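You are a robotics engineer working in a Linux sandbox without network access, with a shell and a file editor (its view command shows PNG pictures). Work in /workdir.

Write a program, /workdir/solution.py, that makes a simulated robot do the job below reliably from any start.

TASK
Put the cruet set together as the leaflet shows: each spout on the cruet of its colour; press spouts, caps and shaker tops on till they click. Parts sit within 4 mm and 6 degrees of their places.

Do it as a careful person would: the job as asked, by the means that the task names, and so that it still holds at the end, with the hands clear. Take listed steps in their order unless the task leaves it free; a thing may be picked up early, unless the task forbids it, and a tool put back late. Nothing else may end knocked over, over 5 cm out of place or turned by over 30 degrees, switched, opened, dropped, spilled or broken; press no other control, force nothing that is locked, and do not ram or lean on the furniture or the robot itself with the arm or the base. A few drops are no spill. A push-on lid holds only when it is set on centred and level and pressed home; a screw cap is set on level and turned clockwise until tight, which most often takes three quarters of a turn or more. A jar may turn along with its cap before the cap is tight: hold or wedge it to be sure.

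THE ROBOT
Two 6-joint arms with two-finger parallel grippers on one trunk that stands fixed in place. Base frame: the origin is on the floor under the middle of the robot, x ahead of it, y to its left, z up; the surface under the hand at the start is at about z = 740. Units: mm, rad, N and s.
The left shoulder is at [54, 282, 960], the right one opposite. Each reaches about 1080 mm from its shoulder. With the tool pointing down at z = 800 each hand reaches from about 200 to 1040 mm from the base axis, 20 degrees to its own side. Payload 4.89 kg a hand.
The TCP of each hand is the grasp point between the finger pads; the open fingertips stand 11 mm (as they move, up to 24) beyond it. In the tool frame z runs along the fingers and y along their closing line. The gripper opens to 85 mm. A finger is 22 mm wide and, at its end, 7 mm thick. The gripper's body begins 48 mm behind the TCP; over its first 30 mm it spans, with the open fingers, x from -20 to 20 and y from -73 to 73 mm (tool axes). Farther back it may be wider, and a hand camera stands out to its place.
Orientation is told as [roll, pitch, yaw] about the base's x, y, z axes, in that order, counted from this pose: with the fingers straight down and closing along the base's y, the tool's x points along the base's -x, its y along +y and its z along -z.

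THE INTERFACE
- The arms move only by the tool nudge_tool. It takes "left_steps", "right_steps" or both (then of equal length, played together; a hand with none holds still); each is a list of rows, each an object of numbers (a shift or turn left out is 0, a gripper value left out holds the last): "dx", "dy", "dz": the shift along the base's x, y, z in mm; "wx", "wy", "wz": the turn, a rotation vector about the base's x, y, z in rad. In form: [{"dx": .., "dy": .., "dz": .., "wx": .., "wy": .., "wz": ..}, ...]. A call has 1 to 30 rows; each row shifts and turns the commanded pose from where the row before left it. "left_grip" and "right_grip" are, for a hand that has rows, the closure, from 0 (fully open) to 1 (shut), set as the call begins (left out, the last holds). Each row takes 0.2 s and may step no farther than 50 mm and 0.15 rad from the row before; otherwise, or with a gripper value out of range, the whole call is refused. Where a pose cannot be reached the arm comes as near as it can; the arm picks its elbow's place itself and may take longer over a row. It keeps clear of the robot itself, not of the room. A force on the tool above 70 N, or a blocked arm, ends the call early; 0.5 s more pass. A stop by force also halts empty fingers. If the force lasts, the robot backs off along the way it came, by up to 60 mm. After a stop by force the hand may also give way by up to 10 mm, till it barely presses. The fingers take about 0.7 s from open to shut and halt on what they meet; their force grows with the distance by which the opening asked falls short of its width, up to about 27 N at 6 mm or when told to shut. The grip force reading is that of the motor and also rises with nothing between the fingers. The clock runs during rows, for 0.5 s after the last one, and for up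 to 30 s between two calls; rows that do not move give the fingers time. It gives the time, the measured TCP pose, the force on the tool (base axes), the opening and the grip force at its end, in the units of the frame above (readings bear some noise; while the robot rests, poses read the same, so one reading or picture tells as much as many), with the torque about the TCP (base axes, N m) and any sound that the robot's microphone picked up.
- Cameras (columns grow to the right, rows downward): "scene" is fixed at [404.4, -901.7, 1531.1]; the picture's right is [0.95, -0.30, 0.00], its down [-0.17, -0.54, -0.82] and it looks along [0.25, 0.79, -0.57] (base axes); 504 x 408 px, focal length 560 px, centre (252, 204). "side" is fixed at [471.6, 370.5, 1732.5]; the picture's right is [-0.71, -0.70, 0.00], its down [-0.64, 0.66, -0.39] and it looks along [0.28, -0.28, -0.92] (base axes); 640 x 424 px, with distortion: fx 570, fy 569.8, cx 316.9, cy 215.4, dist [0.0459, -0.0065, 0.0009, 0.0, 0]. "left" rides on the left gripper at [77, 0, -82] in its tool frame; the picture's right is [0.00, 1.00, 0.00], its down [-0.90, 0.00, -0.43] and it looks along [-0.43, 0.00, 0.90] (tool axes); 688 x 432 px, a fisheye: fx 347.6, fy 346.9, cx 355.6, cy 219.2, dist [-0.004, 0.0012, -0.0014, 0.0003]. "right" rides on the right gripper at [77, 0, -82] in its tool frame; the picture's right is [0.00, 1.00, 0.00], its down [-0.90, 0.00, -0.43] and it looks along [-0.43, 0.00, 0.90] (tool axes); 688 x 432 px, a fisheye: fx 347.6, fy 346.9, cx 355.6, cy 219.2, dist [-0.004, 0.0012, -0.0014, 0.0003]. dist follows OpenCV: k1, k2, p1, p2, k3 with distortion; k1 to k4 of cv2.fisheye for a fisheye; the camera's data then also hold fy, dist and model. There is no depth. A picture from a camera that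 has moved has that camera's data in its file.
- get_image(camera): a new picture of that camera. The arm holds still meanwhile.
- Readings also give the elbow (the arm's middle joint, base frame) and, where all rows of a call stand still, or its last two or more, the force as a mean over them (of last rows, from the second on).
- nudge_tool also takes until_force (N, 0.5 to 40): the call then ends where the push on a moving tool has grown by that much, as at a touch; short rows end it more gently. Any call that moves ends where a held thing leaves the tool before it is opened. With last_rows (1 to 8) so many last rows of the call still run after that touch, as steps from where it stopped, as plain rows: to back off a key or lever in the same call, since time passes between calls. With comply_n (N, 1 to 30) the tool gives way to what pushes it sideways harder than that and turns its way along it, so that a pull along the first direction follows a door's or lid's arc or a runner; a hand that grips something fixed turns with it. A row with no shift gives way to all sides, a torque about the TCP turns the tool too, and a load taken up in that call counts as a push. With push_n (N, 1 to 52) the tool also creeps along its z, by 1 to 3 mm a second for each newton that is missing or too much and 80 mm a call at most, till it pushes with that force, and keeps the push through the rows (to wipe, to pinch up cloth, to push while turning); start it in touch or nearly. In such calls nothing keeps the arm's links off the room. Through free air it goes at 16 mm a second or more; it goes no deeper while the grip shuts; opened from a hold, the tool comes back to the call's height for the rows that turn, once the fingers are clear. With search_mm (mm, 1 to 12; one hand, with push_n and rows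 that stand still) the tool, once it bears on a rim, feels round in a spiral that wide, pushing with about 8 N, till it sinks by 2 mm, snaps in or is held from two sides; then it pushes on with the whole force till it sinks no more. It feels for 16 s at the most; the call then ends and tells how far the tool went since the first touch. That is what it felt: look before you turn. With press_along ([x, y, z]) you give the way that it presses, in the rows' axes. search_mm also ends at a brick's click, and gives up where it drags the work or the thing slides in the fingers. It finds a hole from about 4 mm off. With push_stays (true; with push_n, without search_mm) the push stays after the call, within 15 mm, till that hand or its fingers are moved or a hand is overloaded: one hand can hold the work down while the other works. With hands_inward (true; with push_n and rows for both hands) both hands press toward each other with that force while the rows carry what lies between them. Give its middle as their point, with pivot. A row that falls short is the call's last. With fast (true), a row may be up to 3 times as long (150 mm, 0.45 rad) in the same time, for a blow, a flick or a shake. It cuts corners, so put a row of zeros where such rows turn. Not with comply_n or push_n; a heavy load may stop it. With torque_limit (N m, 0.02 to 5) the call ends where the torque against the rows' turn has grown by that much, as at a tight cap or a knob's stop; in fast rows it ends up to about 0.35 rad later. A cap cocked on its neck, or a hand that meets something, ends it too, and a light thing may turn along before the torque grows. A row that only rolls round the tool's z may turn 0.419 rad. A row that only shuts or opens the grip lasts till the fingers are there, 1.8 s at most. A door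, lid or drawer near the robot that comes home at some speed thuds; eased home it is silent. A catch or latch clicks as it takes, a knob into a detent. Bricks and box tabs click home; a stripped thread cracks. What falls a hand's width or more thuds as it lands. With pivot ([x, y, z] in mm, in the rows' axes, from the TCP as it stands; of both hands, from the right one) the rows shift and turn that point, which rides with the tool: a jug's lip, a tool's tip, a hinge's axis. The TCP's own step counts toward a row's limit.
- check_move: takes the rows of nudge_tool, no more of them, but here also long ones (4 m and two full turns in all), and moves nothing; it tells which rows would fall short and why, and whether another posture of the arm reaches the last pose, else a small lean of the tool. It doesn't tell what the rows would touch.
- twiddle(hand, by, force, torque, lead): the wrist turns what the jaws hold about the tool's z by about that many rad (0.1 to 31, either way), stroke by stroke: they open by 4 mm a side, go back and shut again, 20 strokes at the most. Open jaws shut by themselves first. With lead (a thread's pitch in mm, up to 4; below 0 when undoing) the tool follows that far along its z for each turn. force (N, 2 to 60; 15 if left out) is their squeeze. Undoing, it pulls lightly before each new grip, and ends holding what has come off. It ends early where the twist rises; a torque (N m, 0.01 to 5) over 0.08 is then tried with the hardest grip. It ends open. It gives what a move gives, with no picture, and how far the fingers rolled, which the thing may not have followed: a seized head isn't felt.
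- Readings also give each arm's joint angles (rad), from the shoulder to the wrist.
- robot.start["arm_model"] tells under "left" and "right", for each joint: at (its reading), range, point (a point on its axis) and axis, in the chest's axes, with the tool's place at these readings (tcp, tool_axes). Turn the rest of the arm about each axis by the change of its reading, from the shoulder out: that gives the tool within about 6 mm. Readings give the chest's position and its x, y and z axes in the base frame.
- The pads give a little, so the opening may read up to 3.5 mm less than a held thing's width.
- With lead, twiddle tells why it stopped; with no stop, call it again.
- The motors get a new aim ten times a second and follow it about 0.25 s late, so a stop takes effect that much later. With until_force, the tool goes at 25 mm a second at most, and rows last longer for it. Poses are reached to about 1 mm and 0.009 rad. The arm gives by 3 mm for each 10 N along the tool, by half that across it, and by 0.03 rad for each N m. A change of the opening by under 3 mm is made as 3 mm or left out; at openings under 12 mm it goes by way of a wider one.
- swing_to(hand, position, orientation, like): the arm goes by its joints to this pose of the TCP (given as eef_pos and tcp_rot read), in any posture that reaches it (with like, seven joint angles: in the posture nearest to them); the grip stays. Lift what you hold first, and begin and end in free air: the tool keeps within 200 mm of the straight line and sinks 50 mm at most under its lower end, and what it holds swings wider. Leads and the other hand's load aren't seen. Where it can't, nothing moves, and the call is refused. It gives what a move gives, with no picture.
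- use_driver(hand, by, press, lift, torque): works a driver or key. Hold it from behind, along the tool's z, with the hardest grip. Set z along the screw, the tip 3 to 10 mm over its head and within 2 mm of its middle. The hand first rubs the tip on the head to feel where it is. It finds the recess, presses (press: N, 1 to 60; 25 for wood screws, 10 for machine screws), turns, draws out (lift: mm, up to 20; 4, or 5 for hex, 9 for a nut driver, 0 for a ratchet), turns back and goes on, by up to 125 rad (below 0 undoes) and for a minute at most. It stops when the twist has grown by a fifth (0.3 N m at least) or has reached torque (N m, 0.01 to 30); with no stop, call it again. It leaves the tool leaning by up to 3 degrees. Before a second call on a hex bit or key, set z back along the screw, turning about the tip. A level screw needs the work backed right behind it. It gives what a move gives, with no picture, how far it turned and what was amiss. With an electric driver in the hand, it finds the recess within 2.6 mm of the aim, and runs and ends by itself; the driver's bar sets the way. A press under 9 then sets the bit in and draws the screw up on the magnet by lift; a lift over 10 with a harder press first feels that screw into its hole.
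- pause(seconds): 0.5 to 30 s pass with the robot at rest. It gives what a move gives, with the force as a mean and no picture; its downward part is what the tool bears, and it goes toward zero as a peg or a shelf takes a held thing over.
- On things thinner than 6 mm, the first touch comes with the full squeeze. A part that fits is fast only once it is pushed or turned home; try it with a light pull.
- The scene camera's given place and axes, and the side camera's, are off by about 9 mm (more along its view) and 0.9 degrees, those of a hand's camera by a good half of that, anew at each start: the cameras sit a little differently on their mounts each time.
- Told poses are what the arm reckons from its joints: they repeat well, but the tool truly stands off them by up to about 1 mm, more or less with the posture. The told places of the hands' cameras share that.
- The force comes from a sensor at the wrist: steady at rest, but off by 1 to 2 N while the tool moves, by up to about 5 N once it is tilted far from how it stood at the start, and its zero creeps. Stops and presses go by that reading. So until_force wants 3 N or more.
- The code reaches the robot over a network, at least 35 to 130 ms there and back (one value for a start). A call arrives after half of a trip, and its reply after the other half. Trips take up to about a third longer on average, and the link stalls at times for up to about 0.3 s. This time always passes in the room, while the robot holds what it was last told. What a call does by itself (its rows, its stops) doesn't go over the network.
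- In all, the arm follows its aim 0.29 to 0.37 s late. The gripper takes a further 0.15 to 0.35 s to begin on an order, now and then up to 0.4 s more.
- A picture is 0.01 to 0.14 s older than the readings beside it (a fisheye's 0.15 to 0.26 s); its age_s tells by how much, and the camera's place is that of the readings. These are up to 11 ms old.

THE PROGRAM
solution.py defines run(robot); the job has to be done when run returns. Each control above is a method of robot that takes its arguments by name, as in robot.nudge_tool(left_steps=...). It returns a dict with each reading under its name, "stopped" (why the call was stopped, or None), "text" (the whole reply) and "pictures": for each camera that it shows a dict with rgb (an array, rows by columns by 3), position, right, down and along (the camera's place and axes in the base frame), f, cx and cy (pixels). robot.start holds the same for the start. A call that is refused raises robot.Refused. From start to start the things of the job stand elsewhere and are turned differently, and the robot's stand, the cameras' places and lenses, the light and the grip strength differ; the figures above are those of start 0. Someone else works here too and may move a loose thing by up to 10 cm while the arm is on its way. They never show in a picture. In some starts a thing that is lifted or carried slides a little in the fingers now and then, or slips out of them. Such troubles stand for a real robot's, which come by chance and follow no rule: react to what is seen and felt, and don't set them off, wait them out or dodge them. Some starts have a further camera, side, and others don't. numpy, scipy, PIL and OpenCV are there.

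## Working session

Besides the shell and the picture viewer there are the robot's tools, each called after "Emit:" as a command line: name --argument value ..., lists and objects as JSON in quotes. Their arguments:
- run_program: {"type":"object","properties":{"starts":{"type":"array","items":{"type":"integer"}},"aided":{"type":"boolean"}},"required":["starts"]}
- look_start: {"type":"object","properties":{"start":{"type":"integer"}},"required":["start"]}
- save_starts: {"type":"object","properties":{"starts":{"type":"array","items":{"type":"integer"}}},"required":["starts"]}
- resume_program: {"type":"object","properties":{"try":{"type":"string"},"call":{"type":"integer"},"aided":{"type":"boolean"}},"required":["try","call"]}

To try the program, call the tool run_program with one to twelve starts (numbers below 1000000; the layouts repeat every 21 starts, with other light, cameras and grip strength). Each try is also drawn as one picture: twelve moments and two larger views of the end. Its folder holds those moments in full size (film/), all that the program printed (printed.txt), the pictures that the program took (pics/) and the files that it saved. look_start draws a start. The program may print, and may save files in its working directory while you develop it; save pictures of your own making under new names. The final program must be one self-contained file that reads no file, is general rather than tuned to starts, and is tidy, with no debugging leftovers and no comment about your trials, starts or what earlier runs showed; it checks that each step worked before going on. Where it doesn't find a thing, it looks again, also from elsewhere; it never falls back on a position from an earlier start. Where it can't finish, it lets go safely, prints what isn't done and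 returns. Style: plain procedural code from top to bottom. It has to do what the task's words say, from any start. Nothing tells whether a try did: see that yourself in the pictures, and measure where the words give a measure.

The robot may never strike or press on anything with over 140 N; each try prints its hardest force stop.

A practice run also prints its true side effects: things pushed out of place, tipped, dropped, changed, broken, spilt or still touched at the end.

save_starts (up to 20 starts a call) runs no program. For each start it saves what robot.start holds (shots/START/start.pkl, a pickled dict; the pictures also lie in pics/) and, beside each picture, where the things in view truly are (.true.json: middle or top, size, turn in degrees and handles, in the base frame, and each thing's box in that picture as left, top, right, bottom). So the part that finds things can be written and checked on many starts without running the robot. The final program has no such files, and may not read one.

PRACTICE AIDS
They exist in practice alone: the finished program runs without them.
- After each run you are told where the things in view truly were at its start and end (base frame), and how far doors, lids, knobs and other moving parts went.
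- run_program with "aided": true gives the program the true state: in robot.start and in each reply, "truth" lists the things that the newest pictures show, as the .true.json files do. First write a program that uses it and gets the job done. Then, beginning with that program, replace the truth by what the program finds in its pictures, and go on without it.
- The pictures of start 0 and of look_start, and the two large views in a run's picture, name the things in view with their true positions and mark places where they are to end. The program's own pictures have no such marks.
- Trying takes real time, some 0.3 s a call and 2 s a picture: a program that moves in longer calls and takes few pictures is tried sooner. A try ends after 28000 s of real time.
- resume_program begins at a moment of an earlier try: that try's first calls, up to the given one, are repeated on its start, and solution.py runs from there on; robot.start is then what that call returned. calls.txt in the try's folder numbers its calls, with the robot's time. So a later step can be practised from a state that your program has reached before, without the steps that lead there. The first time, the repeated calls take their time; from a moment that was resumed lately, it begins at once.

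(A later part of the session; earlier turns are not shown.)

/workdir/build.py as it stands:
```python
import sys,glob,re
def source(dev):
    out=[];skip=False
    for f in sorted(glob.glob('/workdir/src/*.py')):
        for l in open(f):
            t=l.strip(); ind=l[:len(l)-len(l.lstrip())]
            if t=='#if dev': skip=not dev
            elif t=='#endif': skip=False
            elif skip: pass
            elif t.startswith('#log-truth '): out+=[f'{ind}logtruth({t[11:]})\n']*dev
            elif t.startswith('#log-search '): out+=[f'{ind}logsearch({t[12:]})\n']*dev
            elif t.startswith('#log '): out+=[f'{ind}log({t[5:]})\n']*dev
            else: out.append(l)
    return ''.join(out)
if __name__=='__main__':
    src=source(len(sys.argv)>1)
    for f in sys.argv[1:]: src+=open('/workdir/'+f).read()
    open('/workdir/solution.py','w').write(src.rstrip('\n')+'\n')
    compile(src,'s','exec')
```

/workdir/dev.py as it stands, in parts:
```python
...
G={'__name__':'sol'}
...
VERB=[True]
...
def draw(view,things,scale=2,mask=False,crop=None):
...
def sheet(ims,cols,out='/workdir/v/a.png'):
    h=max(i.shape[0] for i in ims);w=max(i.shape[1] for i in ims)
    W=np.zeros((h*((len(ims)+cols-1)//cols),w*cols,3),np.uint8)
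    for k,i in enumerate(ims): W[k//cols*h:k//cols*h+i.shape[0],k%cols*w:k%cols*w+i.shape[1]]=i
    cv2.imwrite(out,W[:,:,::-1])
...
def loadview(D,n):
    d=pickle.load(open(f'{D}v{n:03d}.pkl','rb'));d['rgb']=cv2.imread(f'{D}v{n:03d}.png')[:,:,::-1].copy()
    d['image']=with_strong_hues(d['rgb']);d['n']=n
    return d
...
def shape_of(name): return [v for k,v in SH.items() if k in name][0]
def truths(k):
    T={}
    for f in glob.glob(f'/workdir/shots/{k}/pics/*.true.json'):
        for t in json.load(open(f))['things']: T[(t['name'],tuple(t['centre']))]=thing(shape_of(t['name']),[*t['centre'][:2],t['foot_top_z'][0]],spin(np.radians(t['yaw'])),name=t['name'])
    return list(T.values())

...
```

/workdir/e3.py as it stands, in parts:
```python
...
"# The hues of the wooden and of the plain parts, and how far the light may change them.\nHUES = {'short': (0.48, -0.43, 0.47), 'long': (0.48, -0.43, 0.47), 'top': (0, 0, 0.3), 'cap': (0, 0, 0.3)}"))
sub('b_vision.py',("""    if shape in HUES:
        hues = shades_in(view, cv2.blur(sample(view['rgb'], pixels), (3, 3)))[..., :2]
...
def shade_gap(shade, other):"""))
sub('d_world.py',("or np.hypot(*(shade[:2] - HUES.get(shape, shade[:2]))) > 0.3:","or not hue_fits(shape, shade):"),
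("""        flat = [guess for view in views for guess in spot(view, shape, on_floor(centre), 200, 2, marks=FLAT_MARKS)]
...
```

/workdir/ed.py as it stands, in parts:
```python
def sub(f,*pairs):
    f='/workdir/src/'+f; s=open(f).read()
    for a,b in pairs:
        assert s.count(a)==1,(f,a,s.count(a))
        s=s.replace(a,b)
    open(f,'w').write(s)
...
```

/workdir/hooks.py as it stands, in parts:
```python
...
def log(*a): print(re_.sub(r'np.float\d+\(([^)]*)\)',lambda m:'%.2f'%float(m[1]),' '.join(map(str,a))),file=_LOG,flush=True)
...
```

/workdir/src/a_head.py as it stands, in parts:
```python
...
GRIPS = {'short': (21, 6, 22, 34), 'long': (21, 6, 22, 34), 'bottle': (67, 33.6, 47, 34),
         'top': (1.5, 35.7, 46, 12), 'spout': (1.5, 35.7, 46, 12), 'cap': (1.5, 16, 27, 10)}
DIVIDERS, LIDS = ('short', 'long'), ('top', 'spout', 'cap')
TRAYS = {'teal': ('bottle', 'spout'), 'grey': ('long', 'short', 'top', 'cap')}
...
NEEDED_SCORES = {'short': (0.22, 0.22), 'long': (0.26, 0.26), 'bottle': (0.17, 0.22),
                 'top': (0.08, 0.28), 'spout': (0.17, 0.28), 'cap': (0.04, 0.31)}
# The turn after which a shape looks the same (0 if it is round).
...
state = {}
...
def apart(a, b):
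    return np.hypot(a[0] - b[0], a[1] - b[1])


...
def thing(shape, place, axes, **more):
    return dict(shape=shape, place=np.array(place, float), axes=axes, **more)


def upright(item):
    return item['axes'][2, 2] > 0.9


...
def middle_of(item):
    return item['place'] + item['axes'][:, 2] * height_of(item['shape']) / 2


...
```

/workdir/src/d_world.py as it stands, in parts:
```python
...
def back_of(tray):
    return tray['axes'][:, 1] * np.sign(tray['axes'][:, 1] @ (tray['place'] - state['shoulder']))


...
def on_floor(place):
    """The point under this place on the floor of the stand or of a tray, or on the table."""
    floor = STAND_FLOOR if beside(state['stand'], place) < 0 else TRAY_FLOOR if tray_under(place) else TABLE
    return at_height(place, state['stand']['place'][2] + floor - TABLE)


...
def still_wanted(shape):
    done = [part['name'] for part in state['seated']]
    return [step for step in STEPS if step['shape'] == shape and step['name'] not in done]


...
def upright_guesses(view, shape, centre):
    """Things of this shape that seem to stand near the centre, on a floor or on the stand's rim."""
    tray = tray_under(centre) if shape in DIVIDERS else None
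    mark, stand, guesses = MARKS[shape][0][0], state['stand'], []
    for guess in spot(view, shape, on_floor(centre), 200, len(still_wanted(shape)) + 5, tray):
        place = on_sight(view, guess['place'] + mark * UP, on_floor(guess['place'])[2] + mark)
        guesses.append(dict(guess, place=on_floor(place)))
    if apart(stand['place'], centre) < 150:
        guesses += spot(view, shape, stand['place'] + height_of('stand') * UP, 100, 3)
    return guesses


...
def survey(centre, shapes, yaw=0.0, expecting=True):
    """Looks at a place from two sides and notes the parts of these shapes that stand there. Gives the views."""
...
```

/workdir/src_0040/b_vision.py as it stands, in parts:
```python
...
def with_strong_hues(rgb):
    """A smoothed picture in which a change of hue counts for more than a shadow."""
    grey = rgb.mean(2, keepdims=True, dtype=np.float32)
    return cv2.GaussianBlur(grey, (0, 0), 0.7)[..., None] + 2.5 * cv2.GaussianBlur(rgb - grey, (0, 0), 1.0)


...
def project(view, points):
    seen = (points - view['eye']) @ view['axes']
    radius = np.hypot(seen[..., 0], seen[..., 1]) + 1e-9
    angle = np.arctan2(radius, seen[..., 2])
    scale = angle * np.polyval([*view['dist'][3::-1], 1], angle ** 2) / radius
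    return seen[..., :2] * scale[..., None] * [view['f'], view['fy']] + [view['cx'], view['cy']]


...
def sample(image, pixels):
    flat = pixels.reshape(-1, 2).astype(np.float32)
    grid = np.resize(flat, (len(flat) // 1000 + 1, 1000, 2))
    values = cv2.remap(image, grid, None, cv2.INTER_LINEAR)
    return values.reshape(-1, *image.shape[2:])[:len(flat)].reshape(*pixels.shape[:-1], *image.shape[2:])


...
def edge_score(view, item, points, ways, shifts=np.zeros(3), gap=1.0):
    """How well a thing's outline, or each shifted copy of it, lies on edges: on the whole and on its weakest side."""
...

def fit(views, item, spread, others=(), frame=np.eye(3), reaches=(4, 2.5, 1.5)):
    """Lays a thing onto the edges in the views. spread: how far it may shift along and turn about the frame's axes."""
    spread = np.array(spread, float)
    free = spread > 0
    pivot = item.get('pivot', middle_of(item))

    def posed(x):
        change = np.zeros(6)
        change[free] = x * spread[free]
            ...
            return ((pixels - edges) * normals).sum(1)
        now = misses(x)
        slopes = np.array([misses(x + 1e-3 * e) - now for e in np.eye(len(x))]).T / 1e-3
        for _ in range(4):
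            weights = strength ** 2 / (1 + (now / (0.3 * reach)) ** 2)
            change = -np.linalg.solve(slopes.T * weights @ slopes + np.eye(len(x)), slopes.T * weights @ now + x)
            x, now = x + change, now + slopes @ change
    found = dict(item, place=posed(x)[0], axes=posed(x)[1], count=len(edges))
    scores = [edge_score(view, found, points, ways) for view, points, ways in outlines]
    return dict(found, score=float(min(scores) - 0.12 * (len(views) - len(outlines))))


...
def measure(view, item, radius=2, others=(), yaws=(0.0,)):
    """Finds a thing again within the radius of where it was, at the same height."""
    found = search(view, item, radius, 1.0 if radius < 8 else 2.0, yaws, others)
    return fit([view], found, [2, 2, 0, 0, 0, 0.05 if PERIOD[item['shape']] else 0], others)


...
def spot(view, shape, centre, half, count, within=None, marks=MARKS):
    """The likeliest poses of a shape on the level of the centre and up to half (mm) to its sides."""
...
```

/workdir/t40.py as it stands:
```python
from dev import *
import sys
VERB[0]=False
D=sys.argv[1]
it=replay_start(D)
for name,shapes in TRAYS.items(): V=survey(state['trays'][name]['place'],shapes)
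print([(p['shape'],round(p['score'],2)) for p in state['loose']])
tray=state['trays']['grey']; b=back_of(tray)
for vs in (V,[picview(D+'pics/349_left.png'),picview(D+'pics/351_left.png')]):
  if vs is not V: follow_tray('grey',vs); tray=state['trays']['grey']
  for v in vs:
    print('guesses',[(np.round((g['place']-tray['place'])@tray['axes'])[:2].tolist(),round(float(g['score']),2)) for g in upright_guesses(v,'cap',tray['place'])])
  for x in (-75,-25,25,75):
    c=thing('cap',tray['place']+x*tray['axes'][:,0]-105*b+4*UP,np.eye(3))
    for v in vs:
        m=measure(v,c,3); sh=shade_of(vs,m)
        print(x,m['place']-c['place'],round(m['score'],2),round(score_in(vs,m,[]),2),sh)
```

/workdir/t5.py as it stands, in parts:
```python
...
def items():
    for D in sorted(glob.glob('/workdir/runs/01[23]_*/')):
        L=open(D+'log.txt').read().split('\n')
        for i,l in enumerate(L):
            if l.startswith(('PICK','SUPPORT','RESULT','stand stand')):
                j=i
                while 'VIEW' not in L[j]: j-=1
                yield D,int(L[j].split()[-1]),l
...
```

```bash
cd /workdir && wc runs/041_start116/log.txt; grep -v "^  #" runs/041_start116/log.txt | grep -n "" | sed -n '/brown spout cap/,$p' | cut -c1-140 | head -90
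```

```text
  3089  43779 256805 runs/041_start116/log.txt
186:===== brown spout cap
187:PLAN {'yaw': 2.09, 'pitch': 0, 'along': 0, 'turn': 5.76, 'cost': 0.25}
188:PICK cap [901.65 393.52 743.7 ] yaw 0.4 score 0.09 n 65 [-3.35  0.39  0.  ]
189:TRAY grey tray [1032.    373.41  739.7 ] yaw 46.5 score 0.54 n 469 [ 0.67 -0.56  0.  ]
190:LOOSE None cap [1005.82  503.9   743.7 ] yaw 0.4 score 0.10 n 65 tilt 0 [0.  0.  0.5]
191:LOOSE None cap [971.98 466.88 743.7 ] yaw 0.4 score 0.06 n 65 tilt 0 [0.  0.  0.5]
192:  fallen? cap [865.37 373.8  750.77] yaw 46.9 score 0.03 n 125 tilt 90 [-0.02 -0.    0.38] True
193:  fallen? cap [870.8  368.54 750.76] yaw -134.2 score 0.02 n 124 tilt 90 [-0.01 -0.    0.38] True
194:  fallen? cap [936.95 429.3  743.18] yaw 0.7 score 0.08 n 121 tilt 2 [ 0.  -0.   0.4] True
195:  fallen? cap [902.42 393.63 742.61] yaw 1.0 score 0.07 n 119 tilt 2 [0.  0.  0.4] True
196:  fallen? cap [1018.07  188.86  744.59] yaw -43.9 score 0.04 n 143 tilt 41 [ 0.24 -0.37 -0.08] True
197:  fallen? cap [1023.7   182.22  747.37] yaw -136.5 score -0.01 n 90 tilt 90 [ 0.24 -0.37 -0.16] True
198:  fallen? cap [1021.76  194.06  755.52] yaw 144.2 score -0.03 n 96 tilt 133 [ 0.22 -0.36 -0.14] True
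199:  fallen? cap [1021.4   194.26  755.45] yaw 145.1 score -0.04 n 96 tilt 133 [ 0.2  -0.36 -0.16] True
200:  fallen? cap [1014.2   190.77  748.35] yaw -134.5 score -0.06 n 117 tilt 91 [ 0.24 -0.37 -0.19] True
201:  fallen? cap [948.03 585.2  746.96] yaw 120.9 score 0.01 n 152 tilt 90 [ 0.12 -0.18  0.24] True
202:  fallen? cap [1008.27  531.95  748.26] yaw 42.3 score 0.08 n 133 tilt 42 [-0.01 -0.    0.36] True
203:  fallen? cap [1005.1   540.68  748.19] yaw 27.8 score 0.08 n 107 tilt 40 [-0.03 -0.    0.35] True
204:  fallen? cap [878.18 361.83 750.65] yaw 46.7 score 0.01 n 124 tilt 90 [-0.01 -0.    0.38] True
205:  fallen? cap [871.69 395.96 751.99] yaw -43.2 score -0.01 n 133 tilt 91 [-0.01 -0.    0.37] True
206:  fallen? cap [1000.6   527.75  751.19] yaw -35.7 score 0.10 n 139 tilt 91 [-0.01 -0.    0.37] True
207:  fallen? cap [887.04 353.27 751.09] yaw 45.6 score -0.01 n 125 tilt 91 [-0.02 -0.    0.37] True
208:SURVEYED [905.   393.13 743.7 ] []
209:TRAY grey tray [1032.    373.02  739.7 ] yaw 46.5 score 0.54 n 642 [ 0.   -0.38  0.  ]
210:LOOSE None cap [1005.82  503.9   743.7 ] yaw 0.4 score 0.20 n 65 tilt 0 [0.  0.  0.5]
211:LOOSE None cap [971.98 466.88 743.7 ] yaw 0.4 score 0.17 n 65 tilt 0 [0.  0.  0.5]
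212:  fallen? cap [807.64 237.18 841.29] yaw 170.7 score 0.08 n 139 tilt 91 [-0.   -0.02  0.44] True
213:  fallen? cap [794.72 221.21 813.31] yaw -107.5 score 0.12 n 95 tilt 41 [ 0.   -0.    0.45] False
214:  fallen? cap [822.23 219.78 818.2 ] yaw 4.6 score 0.11 n 176 tilt 90 [-0.   -0.02  0.45] True
215:  fallen? cap [936.94 429.31 743.32] yaw 1.5 score 0.16 n 130 tilt 2 [0.   0.   0.46] True
216:  fallen? cap [902.14 393.66 743.44] yaw 1.4 score 0.17 n 121 tilt 2 [-0.    0.    0.46] True
217:  fallen? cap [937.08 429.2  743.31] yaw 0.8 score 0.15 n 130 tilt 2 [0.   0.   0.46] True
218:  fallen? cap [899.4  391.06 758.92] yaw 43.7 score 0.09 n 143 tilt 133 [-0.03 -0.01  0.21] True
219:  fallen? cap [796.29 221.5  813.89] yaw -107.7 score 0.13 n 95 tilt 41 [ 0.   -0.    0.46] False
220:  fallen? cap [790.4  213.73 815.12] yaw -37.3 score 0.11 n 74 tilt 105 [-0.   -0.02  0.44] False
221:  fallen? cap [793.02 220.95 813.01] yaw -95.1 score 0.10 n 93 tilt 40 [0.   0.   0.45] False
222:  fallen? cap [795.53 215.02 827.77] yaw -104.4 score 0.08 n 146 tilt 135 [ 0.   -0.    0.46] False
223:  fallen? cap [793.67 217.71 808.75] yaw -31.1 score 0.07 n 111 tilt 101 [-0.   -0.01  0.45] False
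224:  fallen? cap [808.31 196.72 806.4 ] yaw 80.1 score 0.10 n 106 tilt 76 [ 0.01 -0.05  0.37] False
225:  fallen? cap [820.19 204.27 809.76] yaw -6.4 score 0.04 n 108 tilt 98 [ 0.   -0.02  0.44] False
226:  fallen? cap [815.55 210.88 814.2 ] yaw 119.6 score 0.03 n 131 tilt 121 [ 0.26 -0.71 -0.84] True
227:  fallen? cap [810.95 201.29 806.76] yaw -159.7 score -0.02 n 46 tilt 51 [ 0.01 -0.05  0.37] False
228:  fallen? cap [810.95 201.29 806.76] yaw -159.7 score -0.02 n 46 tilt 51 [ 0.01 -0.05  0.37] False
229:  fallen? cap [756.33 275.97 782.48] yaw 71.6 score 0.10 n 91 tilt 148 [ 0.03 -0.05  0.29] True
230:  fallen? cap [745.36 248.89 751.7 ] yaw 0.0 score 0.00 n 0 tilt 0 None False
231:  fallen? cap [745.37 249.77 751.7 ] yaw 0.0 score 0.00 n 0 tilt 0 None False
232:  fallen? cap [741.7  250.95 756.82] yaw 0.0 score 0.00 n 0 tilt 40 None False
233:  fallen? cap [741.7  251.4  756.82] yaw 0.0 score 0.00 n 0 tilt 40 None False
234:  fallen? cap [738.26 249.29 759.64] yaw 0.0 score 0.00 n 0 tilt 90 None False
235:  fallen? cap [751.21 249.81 783.67] yaw -116.7 score 0.13 n 94 tilt 124 [ 0.03 -0.03  0.21] False
236:  fallen? cap [760.53 261.7  778.35] yaw -120.4 score 0.10 n 91 tilt 58 [ 0.01 -0.03  0.41] True
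237:  fallen? cap [858.06 381.24 751.41] yaw 42.9 score 0.05 n 136 tilt 91 [-0.01  0.    0.42] True
238:  fallen? cap [901.91 393.58 758.04] yaw -180.0 score 0.08 n 182 tilt 179 [ 0.01 -0.04  0.12] True
239:FALLEN cap [902.14 393.66 743.44] yaw 1.4 score 0.17 n 121 -> ('cap [901.91 393.58 758.04] yaw -180.0 score 0.08 n 182', 'middle', array
240:  fallen? cap [936.9  429.69 743.68] yaw 3.6 score 0.09 n 194 tilt 1 [0.   0.   0.45] True
241:FALLEN cap [936.94 429.31 743.32] yaw 1.5 score 0.16 n 130 -> ('cap [936.9  429.69 743.68] yaw 3.6 score 0.09 n 194', 'middle', array([9
242:SURVEYED [905.   393.13 743.7 ] []
243:TRAY grey tray [1031.99  373.35  739.7 ] yaw 46.5 score 0.57 n 330 [-0.01  0.32  0.  ]
244:LOOSE None cap [1005.82  503.9   743.7 ] yaw 0.4 score 0.17 n 65 tilt 0 [0.  0.  0.5]
245:LOOSE None cap [971.98 466.88 743.7 ] yaw 0.4 score 0.07 n 65 tilt 0 [0.  0.  0.5]
246:  fallen? cap [850.4  386.08 758.66] yaw 89.1 score 0.02 n 132 tilt 133 [-0.02 -0.    0.38] True
247:  fallen? cap [842.16 217.99 791.77] yaw 60.8 score 0.08 n 98 tilt 135 [ 0.03 -0.11  0.18] False
248:  fallen? cap [846.18 209.69 774.49] yaw -106.0 score 0.07 n 73 tilt 57 [ 0.02 -0.07  0.28] False
249:  fallen? cap [842.78 203.06 774.28] yaw 119.0 score 0.03 n 78 tilt 40 [ 0.03 -0.05  0.28] False
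250:  fallen? cap [839.34 211.   785.14] yaw 119.0 score 0.03 n 75 tilt 136 [ 0.02 -0.07  0.26] False
251:  fallen? cap [858.29 196.37 779.69] yaw 144.3 score 0.02 n 108 tilt 81 [ 0.02 -0.07  0.24] False
252:  fallen? cap [937.39 429.16 742.61] yaw 0.2 score 0.08 n 121 tilt 3 [0.  0.  0.4] True
253:  fallen? cap [902.02 392.93 743.32] yaw -0.2 score 0.08 n 121 tilt 2 [0.  0.  0.4] True
254:  fallen? cap [944.   426.8  748.43] yaw 158.5 score 0.04 n 130 tilt 40 [-0.01 -0.    0.38] True
255:  fallen? cap [947.16 477.42 751.65] yaw -42.9 score 0.07 n 111 tilt 91 [-0.01  0.    0.4 ] True
256:  fallen? cap [867.6  371.88 747.37] yaw 46.1 score 0.01 n 107 tilt 91 [-0.  -0.   0.4] True
257:  fallen? cap [867.34 393.2  751.7 ] yaw -44.3 score 0.03 n 110 tilt 90 [-0.01 -0.    0.39] True
258:  fallen? cap [849.65 204.65 770.99] yaw -49.5 score 0.15 n 38 tilt 86 [ 0.03 -0.05  0.26] False
259:  fallen? cap [857.   202.35 772.99] yaw -106.6 score 0.09 n 52 tilt 55 None False
260:  fallen? cap [862.87 198.71 764.51] yaw -135.1 score 0.04 n 13 tilt 77 None False
261:  fallen? cap [858.22 206.85 790.38] yaw -142.6 score 0.04 n 143 tilt 121 [ 0.03 -0.05  0.26] True
262:  fallen? cap [882.44 357.84 747.33] yaw 47.1 score 0.02 n 108 tilt 91 [-0.   0.   0.4] True
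263:  fallen? cap [888.7  351.98 747.35] yaw 46.9 score 0.02 n 108 tilt 90 [-0.01  0.    0.4 ] True
264:  fallen? cap [840.15 192.77 751.7 ] yaw 0.0 score 0.00 n 0 tilt 0 None False
265:  fallen? cap [842.02 194.42 751.7 ] yaw 0.0 score 0.00 n 0 tilt 0 None False
266:  fallen? cap [836.02 195.78 756.82] yaw 0.0 score 0.00 n 0 tilt 40 None False
267:  fallen? cap [836.98 196.63 756.82] yaw 0.0 score 0.00 n 0 tilt 40 None False
268:  fallen? cap [832.96 193.35 759.64] yaw 0.0 score 0.00 n 0 tilt 90 None False
269:SURVEYED [1031.33  373.96  739.7 ] []
270:LOOSE None cap [1005.82  503.9   743.7 ] yaw 0.4 score 0.06 n 65 tilt 0 [0.  0.  0.5]
271:LOOSE None cap [971.98 466.88 743.7 ] yaw 0.4 score 0.07 n 65 tilt 0 [0.  0.  0.5]
272:  fallen? cap [789.99 226.28 805.24] yaw -117.0 score 0.05 n 94 tilt 38 [ 0.   -0.    0.34] False
273:  fallen? cap [784.45 219.19 822.81] yaw -117.2 score 0.01 n 122 tilt 115 [ 0.   -0.    0.34] True
274:  fallen? cap [805.7  206.8  804.15] yaw -52.1 score 0.16 n 54 tilt 89 [0.   0.   0.35] False
275:  fallen? cap [815.36 208.69 805.66] yaw -134.4 score 0.07 n 57 tilt 59 [0.   0.   0.34] False
```

```bash
cd /workdir && grep -v "fallen?" runs/041_start116/log.txt | sed -n '/===== brown spout cap/,$p' | grep -A1 -B2 "^PICK\|=====" | grep -v "^--\|  #.*n=" | cut -c1-140 | head -70; grep -h "^PICK cap\|^PICK top" runs/0{24,25,26,34}_*/log.txt | awk '{for(i=1;i<NF;i++) if($i=="score") print $2,$(i+1)}' | sort | awk '{a[$1]=a[$1]" "$2} END{for(k in a) print k, substr(a[k],1,200)}'
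```

```text
===== brown spout cap
PLAN {'yaw': 2.09, 'pitch': 0, 'along': 0, 'turn': 5.76, 'cost': 0.25}
  #319 VIEW 64
PICK cap [901.65 393.52 743.7 ] yaw 0.4 score 0.09 n 65 [-3.35  0.39  0.  ]
  #381 VIEW 95
PICK cap [902.26 393.64 743.7 ] yaw 0.0 score 0.11 n 65 [0.29 0.25 0.  ]
  #437 VIEW 123
PICK cap [937.11 429.66 743.7 ] yaw 0.0 score 0.10 n 65 [0.14 0.44 0.  ]
  #511 VIEW 160
PICK cap [902.2  393.46 743.7 ] yaw 0.0 score 0.11 n 65 [-0.37 -0.21  0.  ]
  #597 VIEW 203
PICK cap [902.07 393.66 743.7 ] yaw 0.0 score 0.10 n 65 [0.31 0.02 0.  ]
  #659 VIEW 234
PICK cap [900.77 391.9  743.7 ] yaw 0.0 score 0.09 n 65 [-1.75 -1.78  0.  ]
  #701 VIEW 255
PICK cap [902.43 393.73 743.43] yaw 4.4 score 0.09 n 65 [0.09 0.04 0.  ]
  #769 VIEW 289
PICK cap [902.39 393.37 743.7 ] yaw 0.0 score 0.23 n 65 [ 0.59 -0.14  0.  ]
  #782 VIEW 291
RESULT cap [813.19 122.66 849.7 ] yaw -14.9 score 0.35 n 65 [ 0.11 -0.18  0.  ]
===== blue spout cap
PLAN {'yaw': 0.00, 'pitch': 0, 'along': 0, 'turn': 5.76, 'cost': 0.07}
  #784 VIEW 292
PICK cap [936.87 429.06 743.7 ] yaw 0.0 score 0.25 n 65 [-0.05 -0.26  0.  ]
  #797 VIEW 294
RESULT cap [715.65 178.95 849.7 ] yaw -14.7 score 0.33 n 65 [ 0.32 -0.21  0.  ]
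===== yellow spout cap
PLAN {'yaw': 0.00, 'pitch': -0.15, 'along': 0, 'turn': 5.24, 'cost': 1.01}
  #799 VIEW 295
PICK cap [971.4  465.43 743.7 ] yaw 0.0 score 0.22 n 65 [0.04 0.26 0.  ]
  #813 VIEW 297
RESULT cap [840.48 172.32 849.7 ] yaw -15.3 score 0.35 n 65 [0.11 0.08 0.  ]
===== red spout cap
PLAN {'yaw': 0.00, 'pitch': -0.15, 'along': 0, 'turn': 5.76, 'cost': 1.00}
  #815 VIEW 298
PICK cap [1005.56  501.86  743.7 ] yaw 0.0 score 0.27 n 65 [0.5  0.15 0.  ]
  #829 VIEW 300
RESULT cap [744.07 227.52 849.7 ] yaw -14.9 score 0.17 n 65 [ 0.43 -0.06  0.  ]
===== end
cap  -0.01 0.00 0.01 0.02 0.15 0.17 0.17 0.18 0.19 0.19 0.20 0.21 0.21 0.22 0.22 0.22 0.23 0.23 0.23 0.24 0.25 0.25 0.25 0.26 0.26 0.26 0.26 0.27 0.27 0.27 0.27 0.28 0.28 0.28 0.28 0.28 0.29 0.29 0.29 0.2
top  0.20 0.24 0.28 0.29 0.29 0.29 0.30 0.31 0.31 0.31 0.32 0.32 0.32 0.32 0.32 0.32 0.33 0.33 0.34 0.34 0.34 0.34 0.34 0.34 0.35 0.35 0.35 0.35 0.36 0.36 0.36 0.37 0.37 0.37 0.37 0.37 0.37 0.38 0.38 0.38
```

```bash
cd /workdir && python3 - <<'E'
from dev import *
D='runs/041_start116/'
ims=[]
for n,p in ((64,(902,393.5)),(123,(937,429.5)),(289,(902,393.5)),(298,(1005.6,502))):
    v=loadview(D,n); c=thing('cap',[*p,743.7],np.eye(3)); m=measure(v,c,3)
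    ims+=[draw(v,[],1)[:, 100:620],draw(v,[m],4,crop=(middle_of(m),54))]
sheet(ims,4)
E
```

```text
(no output)
```

View /workdir/v/a.png

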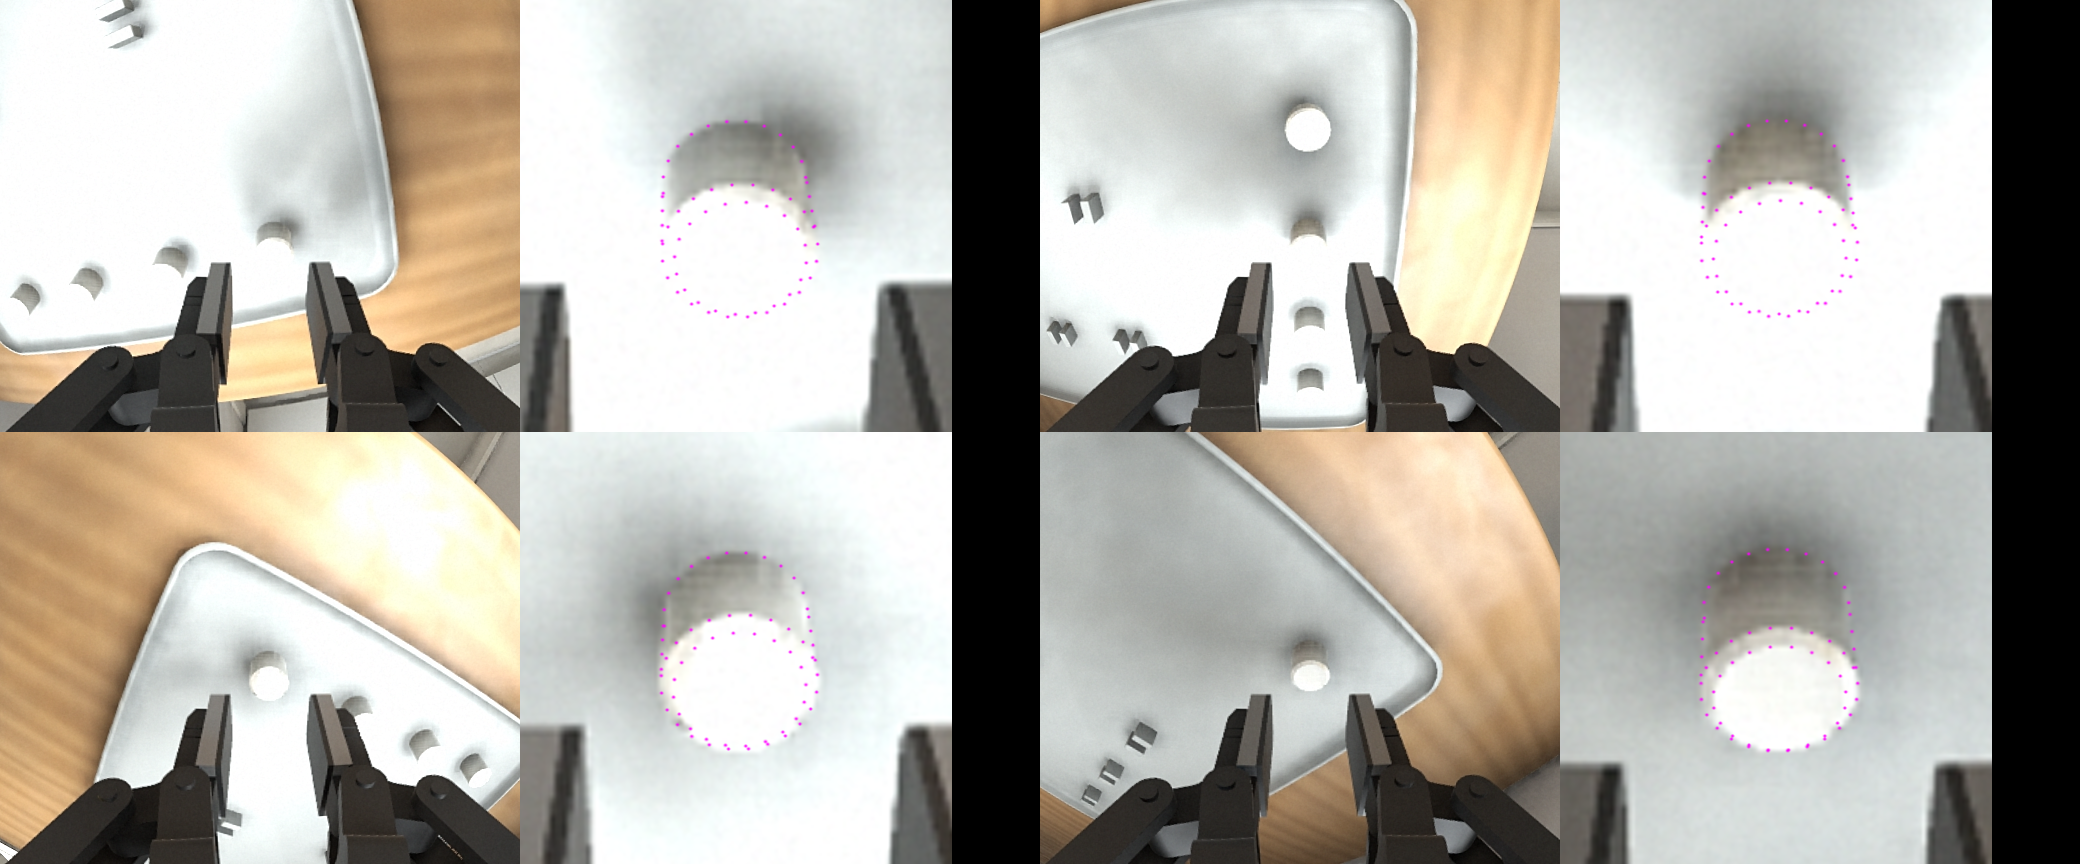

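```bash
cd /workdir && python3 - <<'E'
from ed import *
sub('b_vision.py',("def fit(views, item, spread,",'''def score_despite_glare(view, item, points, ways):
    """The edge score of an outline without its burnt-out stretches, as long as enough of it remains."""
    shown = sample(view['image'], project(view, item['place'] + points @ item['axes'].T)).min(1) < 246
    return edge_score(view, item, *((points[shown], ways[shown]) if shown.mean() > 0.3 else (points, ways)))


def fit(views, item, spread,'''),
("scores = [edge_score(view, found, points, ways) for view, points, ways in outlines]","scores = [score_despite_glare(view, found, points, ways) for view, points, ways in outlines]"))
E
python3 t40.py runs/040_start116/ | head -1; python3 - <<'E'
from dev import *
D='runs/041_start116/'
new=G['score_despite_glare']
for n,p in ((64,(905,393.1)),(95,(902,393.5)),(123,(937,429.5)),(160,(902,393.5)),(203,(902,393.5)),(234,(902.5,393.7)),(255,(902,393.5)),(289,(902,393.5)),(298,(1005.6,502))):
    v=loadview(D,n); c=thing('cap',[*p,743.7],np.eye(3))
    r=[]
    for f in (edge_score,new):
        G['score_despite_glare']=f
        r+=[f"{m['place'][:2]} {m['score']:.2f}" for m in (measure(v,c,5),measure(v,c,15))]
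        r+=['empty '+' '.join('%.2f'%measure(v,dict(c,place=c['place']+d),5)['score'] for d in ([22,-22,0],[30,-10,0],[-15,15,0],[10,-30,0],[17,18,0]))]
    print(n,r)
E
```

```text
[('bottle', 0.41), ('bottle', 0.4), ('bottle', 0.38), ('bottle', 0.37), ('bottle', 0.35), ('bottle', 0.33), ('spout', 0.36), ('spout', 0.35), ('spout', 0.3), ('spout', 0.27), ('long', 0.49), ('short', 0.47), ('short', 0.44), ('top', 0.3), ('top', 0.26), ('cap', 0.28), ('cap', 0.24), ('cap', 0.24), ('cap', 0.21)]
64 ['[901.66 393.55] 0.09', '[907.38 380.77] 0.09', 'empty 0.00 0.01 0.03 0.01 0.03', '[901.66 393.55] 0.24', '[907.38 380.77] 0.09', 'empty 0.00 0.05 0.07 0.01 0.14']
95 ['[902.27 393.63] 0.11', '[893.86 381.13] 0.12', 'empty 0.00 0.00 0.03 0.01 0.06', '[902.27 393.63] 0.30', '[893.86 381.13] 0.12', 'empty 0.00 0.00 0.03 0.01 0.09']
123 ['[937.11 429.67] 0.09', '[926.53 419.01] 0.12', 'empty 0.00 0.00 0.03 -0.00 0.04', '[937.11 429.67] 0.32', '[926.53 419.01] 0.12', 'empty 0.00 0.00 0.03 -0.00 0.05']
160 ['[902.19 393.46] 0.11', '[894.14 382.79] 0.14', 'empty -0.00 0.00 0.04 0.01 0.07', '[902.19 393.46] 0.29', '[894.14 382.79] 0.13', 'empty -0.00 0.00 0.08 0.01 0.08']
203 ['[902.08 393.66] 0.10', '[891.72 383.21] 0.13', 'empty 0.01 0.00 0.03 0.00 0.08', '[902.08 393.66] 0.27', '[891.72 383.21] 0.13', 'empty 0.01 0.00 0.12 0.00 0.10']
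234 ['[900.77 391.89] 0.09', '[892.58 383.95] 0.12', 'empty -0.01 0.00 0.03 0.00 0.07', '[900.77 391.89] 0.21', '[892.58 383.95] 0.12', 'empty -0.01 0.00 0.03 0.00 0.09']
255 ['[901.21 391.76] 0.09', '[893.6  382.66] 0.14', 'empty 0.00 0.00 0.02 0.01 0.06', '[901.21 391.76] 0.20', '[893.6  382.66] 0.14', 'empty 0.00 0.00 0.02 0.00 0.09']
289 ['[902.38 393.37] 0.23', '[902.38 393.37] 0.23', 'empty 0.01 0.00 0.01 0.00 -0.05', '[902.38 393.37] 0.28', '[902.38 393.37] 0.28', 'empty 0.01 0.00 0.02 0.00 -0.07']
298 ['[1005.57  501.86] 0.28', '[1005.57  501.86] 0.28', 'empty 0.01 -0.00 0.01 0.00 0.01', '[1005.57  501.86] 0.28', '[1005.57  501.86] 0.28', 'empty 0.01 -0.00 0.01 0.00 0.01']
```

```bash
cd /workdir && sed -i "s/'cap': (0.04, 0.31)/'cap': (0.08, 0.31)/" src/a_head.py && cat > t42.py <<'E'
# stress test of first surveys: gain / blur / noise on logged pictures
from dev import *
import sys,time
VERB[0]=False
rng=np.random.default_rng(0)
def spoil(v,gain,blur,noise,cast):
    im=v['rgb'].astype(np.float32)
    if blur: im=cv2.GaussianBlur(im,(0,0),blur)
    im=np.clip(im*gain*np.array(cast)+rng.normal(0,noise+1e-6,im.shape),0,255).astype(np.uint8)
    return dict(v,rgb=im,image=with_strong_hues(im))
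MODES={'plain':(1,0,0,(1,1,1)),'bright':(1.25,0,0,(1,1,1)),'dark':(.65,0,2,(1,1,1)),'blur':(1,.8,0,(1,1,1)),'noise':(1,0,4,(1,1,1)),'warm':(1,0,0,(1.07,1,.92)),'cold':(1,0,0,(.93,1,1.08))}
for mode in sys.argv[2:]:
  mins={}; nb=[]
  for D in sorted(glob.glob(f'runs/{sys.argv[1]}*/')):
    n=next(k for k in range(7,20) if loadview(D,k)['state']['trays'])
    V=[spoil(loadview(D,k),*MODES[mode]) for k in range(n,n+4)]
    state.update(V[0]['state']); state.update(loose=[],shades={},seated=[])
    it=iter(V); G['look_at']=lambda *a,**k: next(it)
    for name,shapes in TRAYS.items(): survey(state['trays'][name]['place'],shapes)
    T={t['name']+str(t['place']):dict(name=t['name'],centre=t['place']) for t in truths(int(D.split('start')[1][:-1])%21) if 'stand' not in t['name']}
    bad=[]
    for t in T.values():
        nm=t['name'].replace('salt','white').replace('pepper','black'); sh=shape_of(nm)
        p=min([p for p in state['loose'] if p['shape']==sh],key=lambda p:apart(p['place'],t['centre']),default=None)
        if not p or apart(p['place'],t['centre'])>3 or not upright(p) or (p['colour'] and p['colour'] not in nm): bad.append(nm)
    for s in GRIPS: mins[s]=round(min([mins.get(s,1)]+[p['score'] for p in state['loose'] if p['shape']==s]),2)
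    if bad or len(state['loose'])<19: nb.append((D[5:-1],len(state['loose']),bad))
  print(mode,mins,nb,flush=True)
E
export OMP_NUM_THREADS=1; (timeout 560 python3 t42.py 034 plain bright dark blur > o1.txt 2>&1 &) ; timeout 560 python3 t42.py 034 noise warm cold > o2.txt 2>&1; sleep 100; cat o1.txt o2.txt
```

```text
plain {'short': 0.36, 'long': 0.4, 'bottle': 0.23, 'top': 0.22, 'spout': 0.21, 'cap': 0.25} []
bright {'short': 0.37, 'long': 0.41, 'bottle': 0.24, 'top': 0.21, 'spout': 0.19, 'cap': 0.09} [('034_start100', 19, ['white spout cap']), ('034_start102', 17, ['white spout cap', 'white spout cap', 'white spout cap']), ('034_start95', 17, ['square white shaker', 'blue cruet spout']), ('034_start99', 18, ['white spout cap', 'white spout cap'])]
dark {'short': 0.31, 'long': 0.34, 'bottle': 0.2, 'top': 0.18, 'spout': 0.21, 'cap': 0.2} [('034_start98', 19, ['square black shaker'])]
blur {'short': 0.35, 'long': 0.39, 'bottle': 0.24, 'top': 0.19, 'spout': 0.18, 'cap': 0.22} [('034_start95', 19, ['long divider'])]
noise {'short': 0.31, 'long': 0.33, 'bottle': 0.2, 'top': 0.17, 'spout': 0.2, 'cap': 0.22} []
warm {'short': 0.35, 'long': 0.4, 'bottle': 0.24, 'top': 0.22, 'spout': 0.23, 'cap': 0.22} []
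cold {'short': 0.37, 'long': 0.41, 'bottle': 0.23, 'top': 0.22, 'spout': 0.2, 'cap': 0.22} [('034_start103', 18, ['short divider'])]
```

```bash
cd /workdir && python3 - <<'E'
import glob,re,numpy as np
R=[]
for f in sorted(glob.glob('runs/0[23]*/log.txt')):
    L=[l for l in open(f) if re.match(r'LOOSE None (short|long)',l)][:3]
    for l in L:
        try: s=np.array(l[l.rindex('[')+1:l.rindex(']')].split(),float)
        except Exception: continue
        R.append((round(float(np.hypot(s[0]-.48,s[1]+.43)),2),f[5:-8],l.split()[2],s.tolist()))
R.sort(reverse=True); print(len(R)); [print(r) for r in R[:14]]
E
cat > t43.py <<'E'
exec(open('t42.py').read().split('for mode in')[0])
for D,mode in (('runs/034_start98/','dark'),('runs/034_start95/','bright'),('runs/034_start95/','blur'),('runs/034_start103/','cold')):
    n=next(k for k in range(7,20) if loadview(D,k)['state']['trays'])
    V=[spoil(loadview(D,k),*MODES[mode]) for k in range(n,n+4)]
    state.update(V[0]['state']); state.update(loose=[],shades={},seated=[])
    it=iter(V); G['look_at']=lambda *a,**k: next(it)
    for name,shapes in TRAYS.items(): survey(state['trays'][name]['place'],shapes)
    T=truths(int(D.split('start')[1][:-1])%21)
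    for p in state['loose']:
        if p['shape'] in ('top','cap'): continue
        t=min(T,key=lambda t:apart(t['place'],p['place']))
        if apart(t['place'],p['place'])>3 and p['colour']!='red' or p['shape'] in DIVIDERS: print(D,mode,p['shape'],p['colour'],round(p['score'],2),p['shade'],t['name'],t['place']-p['place'])
E
python3 t43.py
```

```text
192
(0.45, '034_start103', 'short', [0.16, -0.12, 0.0])
(0.41, '029_start89', 'short', [0.22, -0.11, -0.25])
(0.4, '031_start89', 'short', [0.22, -0.13, -0.93])
(0.39, '033_start89', 'long', [0.23, -0.13, -0.54])
(0.39, '031_start89', 'long', [0.23, -0.13, -0.54])
(0.39, '031_start89', 'long', [0.23, -0.13, -0.54])
(0.39, '029_start89', 'long', [0.23, -0.13, -0.54])
(0.38, '028_start89', 'long', [0.24, -0.14, -0.54])
(0.38, '028_start89', 'long', [0.24, -0.14, -0.54])
(0.36, '026_start70', 'short', [0.25, -0.15, -0.03])
(0.36, '025_start70', 'short', [0.27, -0.14, -0.04])
(0.35, '034_start103', 'short', [0.25, -0.16, -0.17])
(0.35, '029_start89', 'short', [0.26, -0.16, -0.0])
(0.35, '025_start70', 'short', [0.27, -0.15, -0.38])
runs/034_start98/ dark long None 0.42 [ 0.36 -0.29 -0.25] long divider [-0.78  0.28 -0.24]
runs/034_start98/ dark short None 0.4 [ 0.33 -0.24 -0.16] short divider [-1.08  0.36 -0.24]
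runs/034_start98/ dark short None 0.38 [ 0.29 -0.24  0.09] short divider [-0.11 -0.78 -0.24]
runs/034_start95/ bright long None 0.44 [ 0.35 -0.27 -0.53] long divider [1.43 2.6  0.32]
runs/034_start95/ bright short None 0.43 [ 0.32 -0.25 -0.1 ] short divider [0.59 1.8  0.32]
runs/034_start95/ bright short None 0.42 [ 0.31 -0.25 -0.37] short divider [0.35 2.44 0.32]
runs/034_start95/ blur long None 0.43 [ 0.35 -0.24 -0.53] long divider [1.42 2.65 0.32]
runs/034_start95/ blur short None 0.41 [ 0.3  -0.23 -0.37] short divider [0.34 2.43 0.32]
runs/034_start95/ blur short None 0.41 [ 0.32 -0.23 -0.1 ] short divider [0.54 1.75 0.32]
runs/034_start103/ cold long None 0.43 [ 0.27 -0.21 -0.38] long divider [0.72 2.17 0.48]
runs/034_start103/ cold short None 0.41 [ 0.18 -0.09 -0.17] short divider [0.33 1.35 0.48]
```

```bash
cd /workdir && python3 - <<'E'
from ed import *
sub('d_world.py',("""    for guess in spot(view, shape, on_floor(centre), 200, len(still_wanted(shape)) + 5, tray):""",
"""    count = len(still_wanted(shape)) + (14 if shape == 'cap' else 5)
    for guess in spot(view, shape, on_floor(centre), 200, count, tray):"""))
E
export OMP_NUM_THREADS=1; (timeout 560 python3 t42.py 034 bright plain > o1.txt 2>&1 &) ; timeout 560 python3 t42.py 035 bright plain dark > o2.txt 2>&1; sleep 45; cat o1.txt o2.txt
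```

```text
bright {'short': 0.37, 'long': 0.41, 'bottle': 0.24, 'top': 0.21, 'spout': 0.19, 'cap': 0.09} [('034_start100', 19, ['white spout cap']), ('034_start102', 19, ['white spout cap', 'white spout cap', 'white spout cap']), ('034_start95', 17, ['square white shaker', 'blue cruet spout']), ('034_start99', 19, ['white spout cap', 'white spout cap', 'white spout cap'])]
plain {'short': 0.36, 'long': 0.41, 'bottle': 0.24, 'top': 0.22, 'spout': 0.22, 'cap': 0.24} [('034_start95', 19, ['long divider']), ('034_start99', 19, ['white spout cap'])]
bright {'short': 0.37, 'long': 0.42, 'bottle': 0.26, 'top': 0.18, 'spout': 0.2, 'cap': 0.11} [('035_start110', 18, ['white spout cap', 'white spout cap', 'white spout cap']), ('035_start111', 18, ['square white shaker'])]
plain {'short': 0.37, 'long': 0.42, 'bottle': 0.25, 'top': 0.18, 'spout': 0.21, 'cap': 0.3} []
dark {'short': 0.29, 'long': 0.35, 'bottle': 0.21, 'top': 0.14, 'spout': 0.2, 'cap': 0.29} []
```

```bash
cd /workdir && cat > t43.py <<'E'
exec(open('t42.py').read().split('for mode in')[0])
ims=[]
for D,mode in (('runs/034_start99/','plain'),('runs/034_start99/','bright'),('runs/034_start102/','bright'),('runs/035_start110/','bright')):
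    n=next(k for k in range(7,20) if loadview(D,k)['state']['trays'])
    V=[spoil(loadview(D,k),*MODES[mode]) for k in range(n,n+4)]
    state.update(V[0]['state']); state.update(loose=[],shades={},seated=[])
    it=iter(V); G['look_at']=lambda *a,**k: next(it)
    for name,shapes in TRAYS.items(): survey(state['trays'][name]['place'],shapes)
    tray=state['trays']['grey']
    caps=[p for p in state['loose'] if p['shape']=='cap']
    for p in caps: print(D,mode,round(p['score'],2),upright(p),(p['place']-tray['place'])@tray['axes'],p['shade'])
    ims+=[draw(v,caps,2,crop=(tray['place']-60*back_of(tray),120)) for v in V[2:]]
sheet(ims,4)
E
python3 t43.py
```

```text
runs/034_start99/ plain 0.38 True [ 75.26 107.61   4.  ] [0.   0.   0.62]
runs/034_start99/ plain 0.34 True [-74.62 108.27   4.  ] [0.   0.   0.63]
runs/034_start99/ plain 0.33 True [ 25.12 108.19   4.  ] [0.   0.   0.63]
runs/034_start99/ plain 0.32 True [-24.84 107.64   4.  ] [0.   0.   0.62]
runs/034_start99/ bright 0.16 True [-29.31 105.12   4.  ] [0.   0.   0.41]
runs/034_start99/ bright 0.14 True [ 19.2  104.37   4.  ] [0.  0.  0.4]
runs/034_start99/ bright 0.12 True [ 67.15 105.14   4.  ] [ 0.   -0.02  0.23]
runs/034_start99/ bright 0.09 True [-78.87 102.71   4.  ] [ 0.   -0.    0.39]
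runs/034_start102/ bright 0.27 True [ 66.19 106.77   4.  ] [ 0.01 -0.06  0.09]
runs/034_start102/ bright 0.17 True [ 19.02 107.31   4.  ] [0.   0.   0.27]
runs/034_start102/ bright 0.16 True [-31.83 104.76   4.  ] [ 0.   -0.02  0.27]
runs/034_start102/ bright 0.09 True [-75.24 107.89   4.  ] [0.   0.   0.27]
runs/035_start110/ bright 0.32 False [-74.4  110.85  18.6 ] [0.   0.   0.44]
runs/035_start110/ bright 0.16 True [ 63.97 111.21   4.  ] [ 0.   -0.05 -0.08]
runs/035_start110/ bright 0.11 True [ 16.39 110.99   4.  ] [-0.   -0.04  0.16]
runs/035_start110/ bright 0.08 True [-34.69 110.55   4.  ] [-0.02 -0.01  0.18]
```

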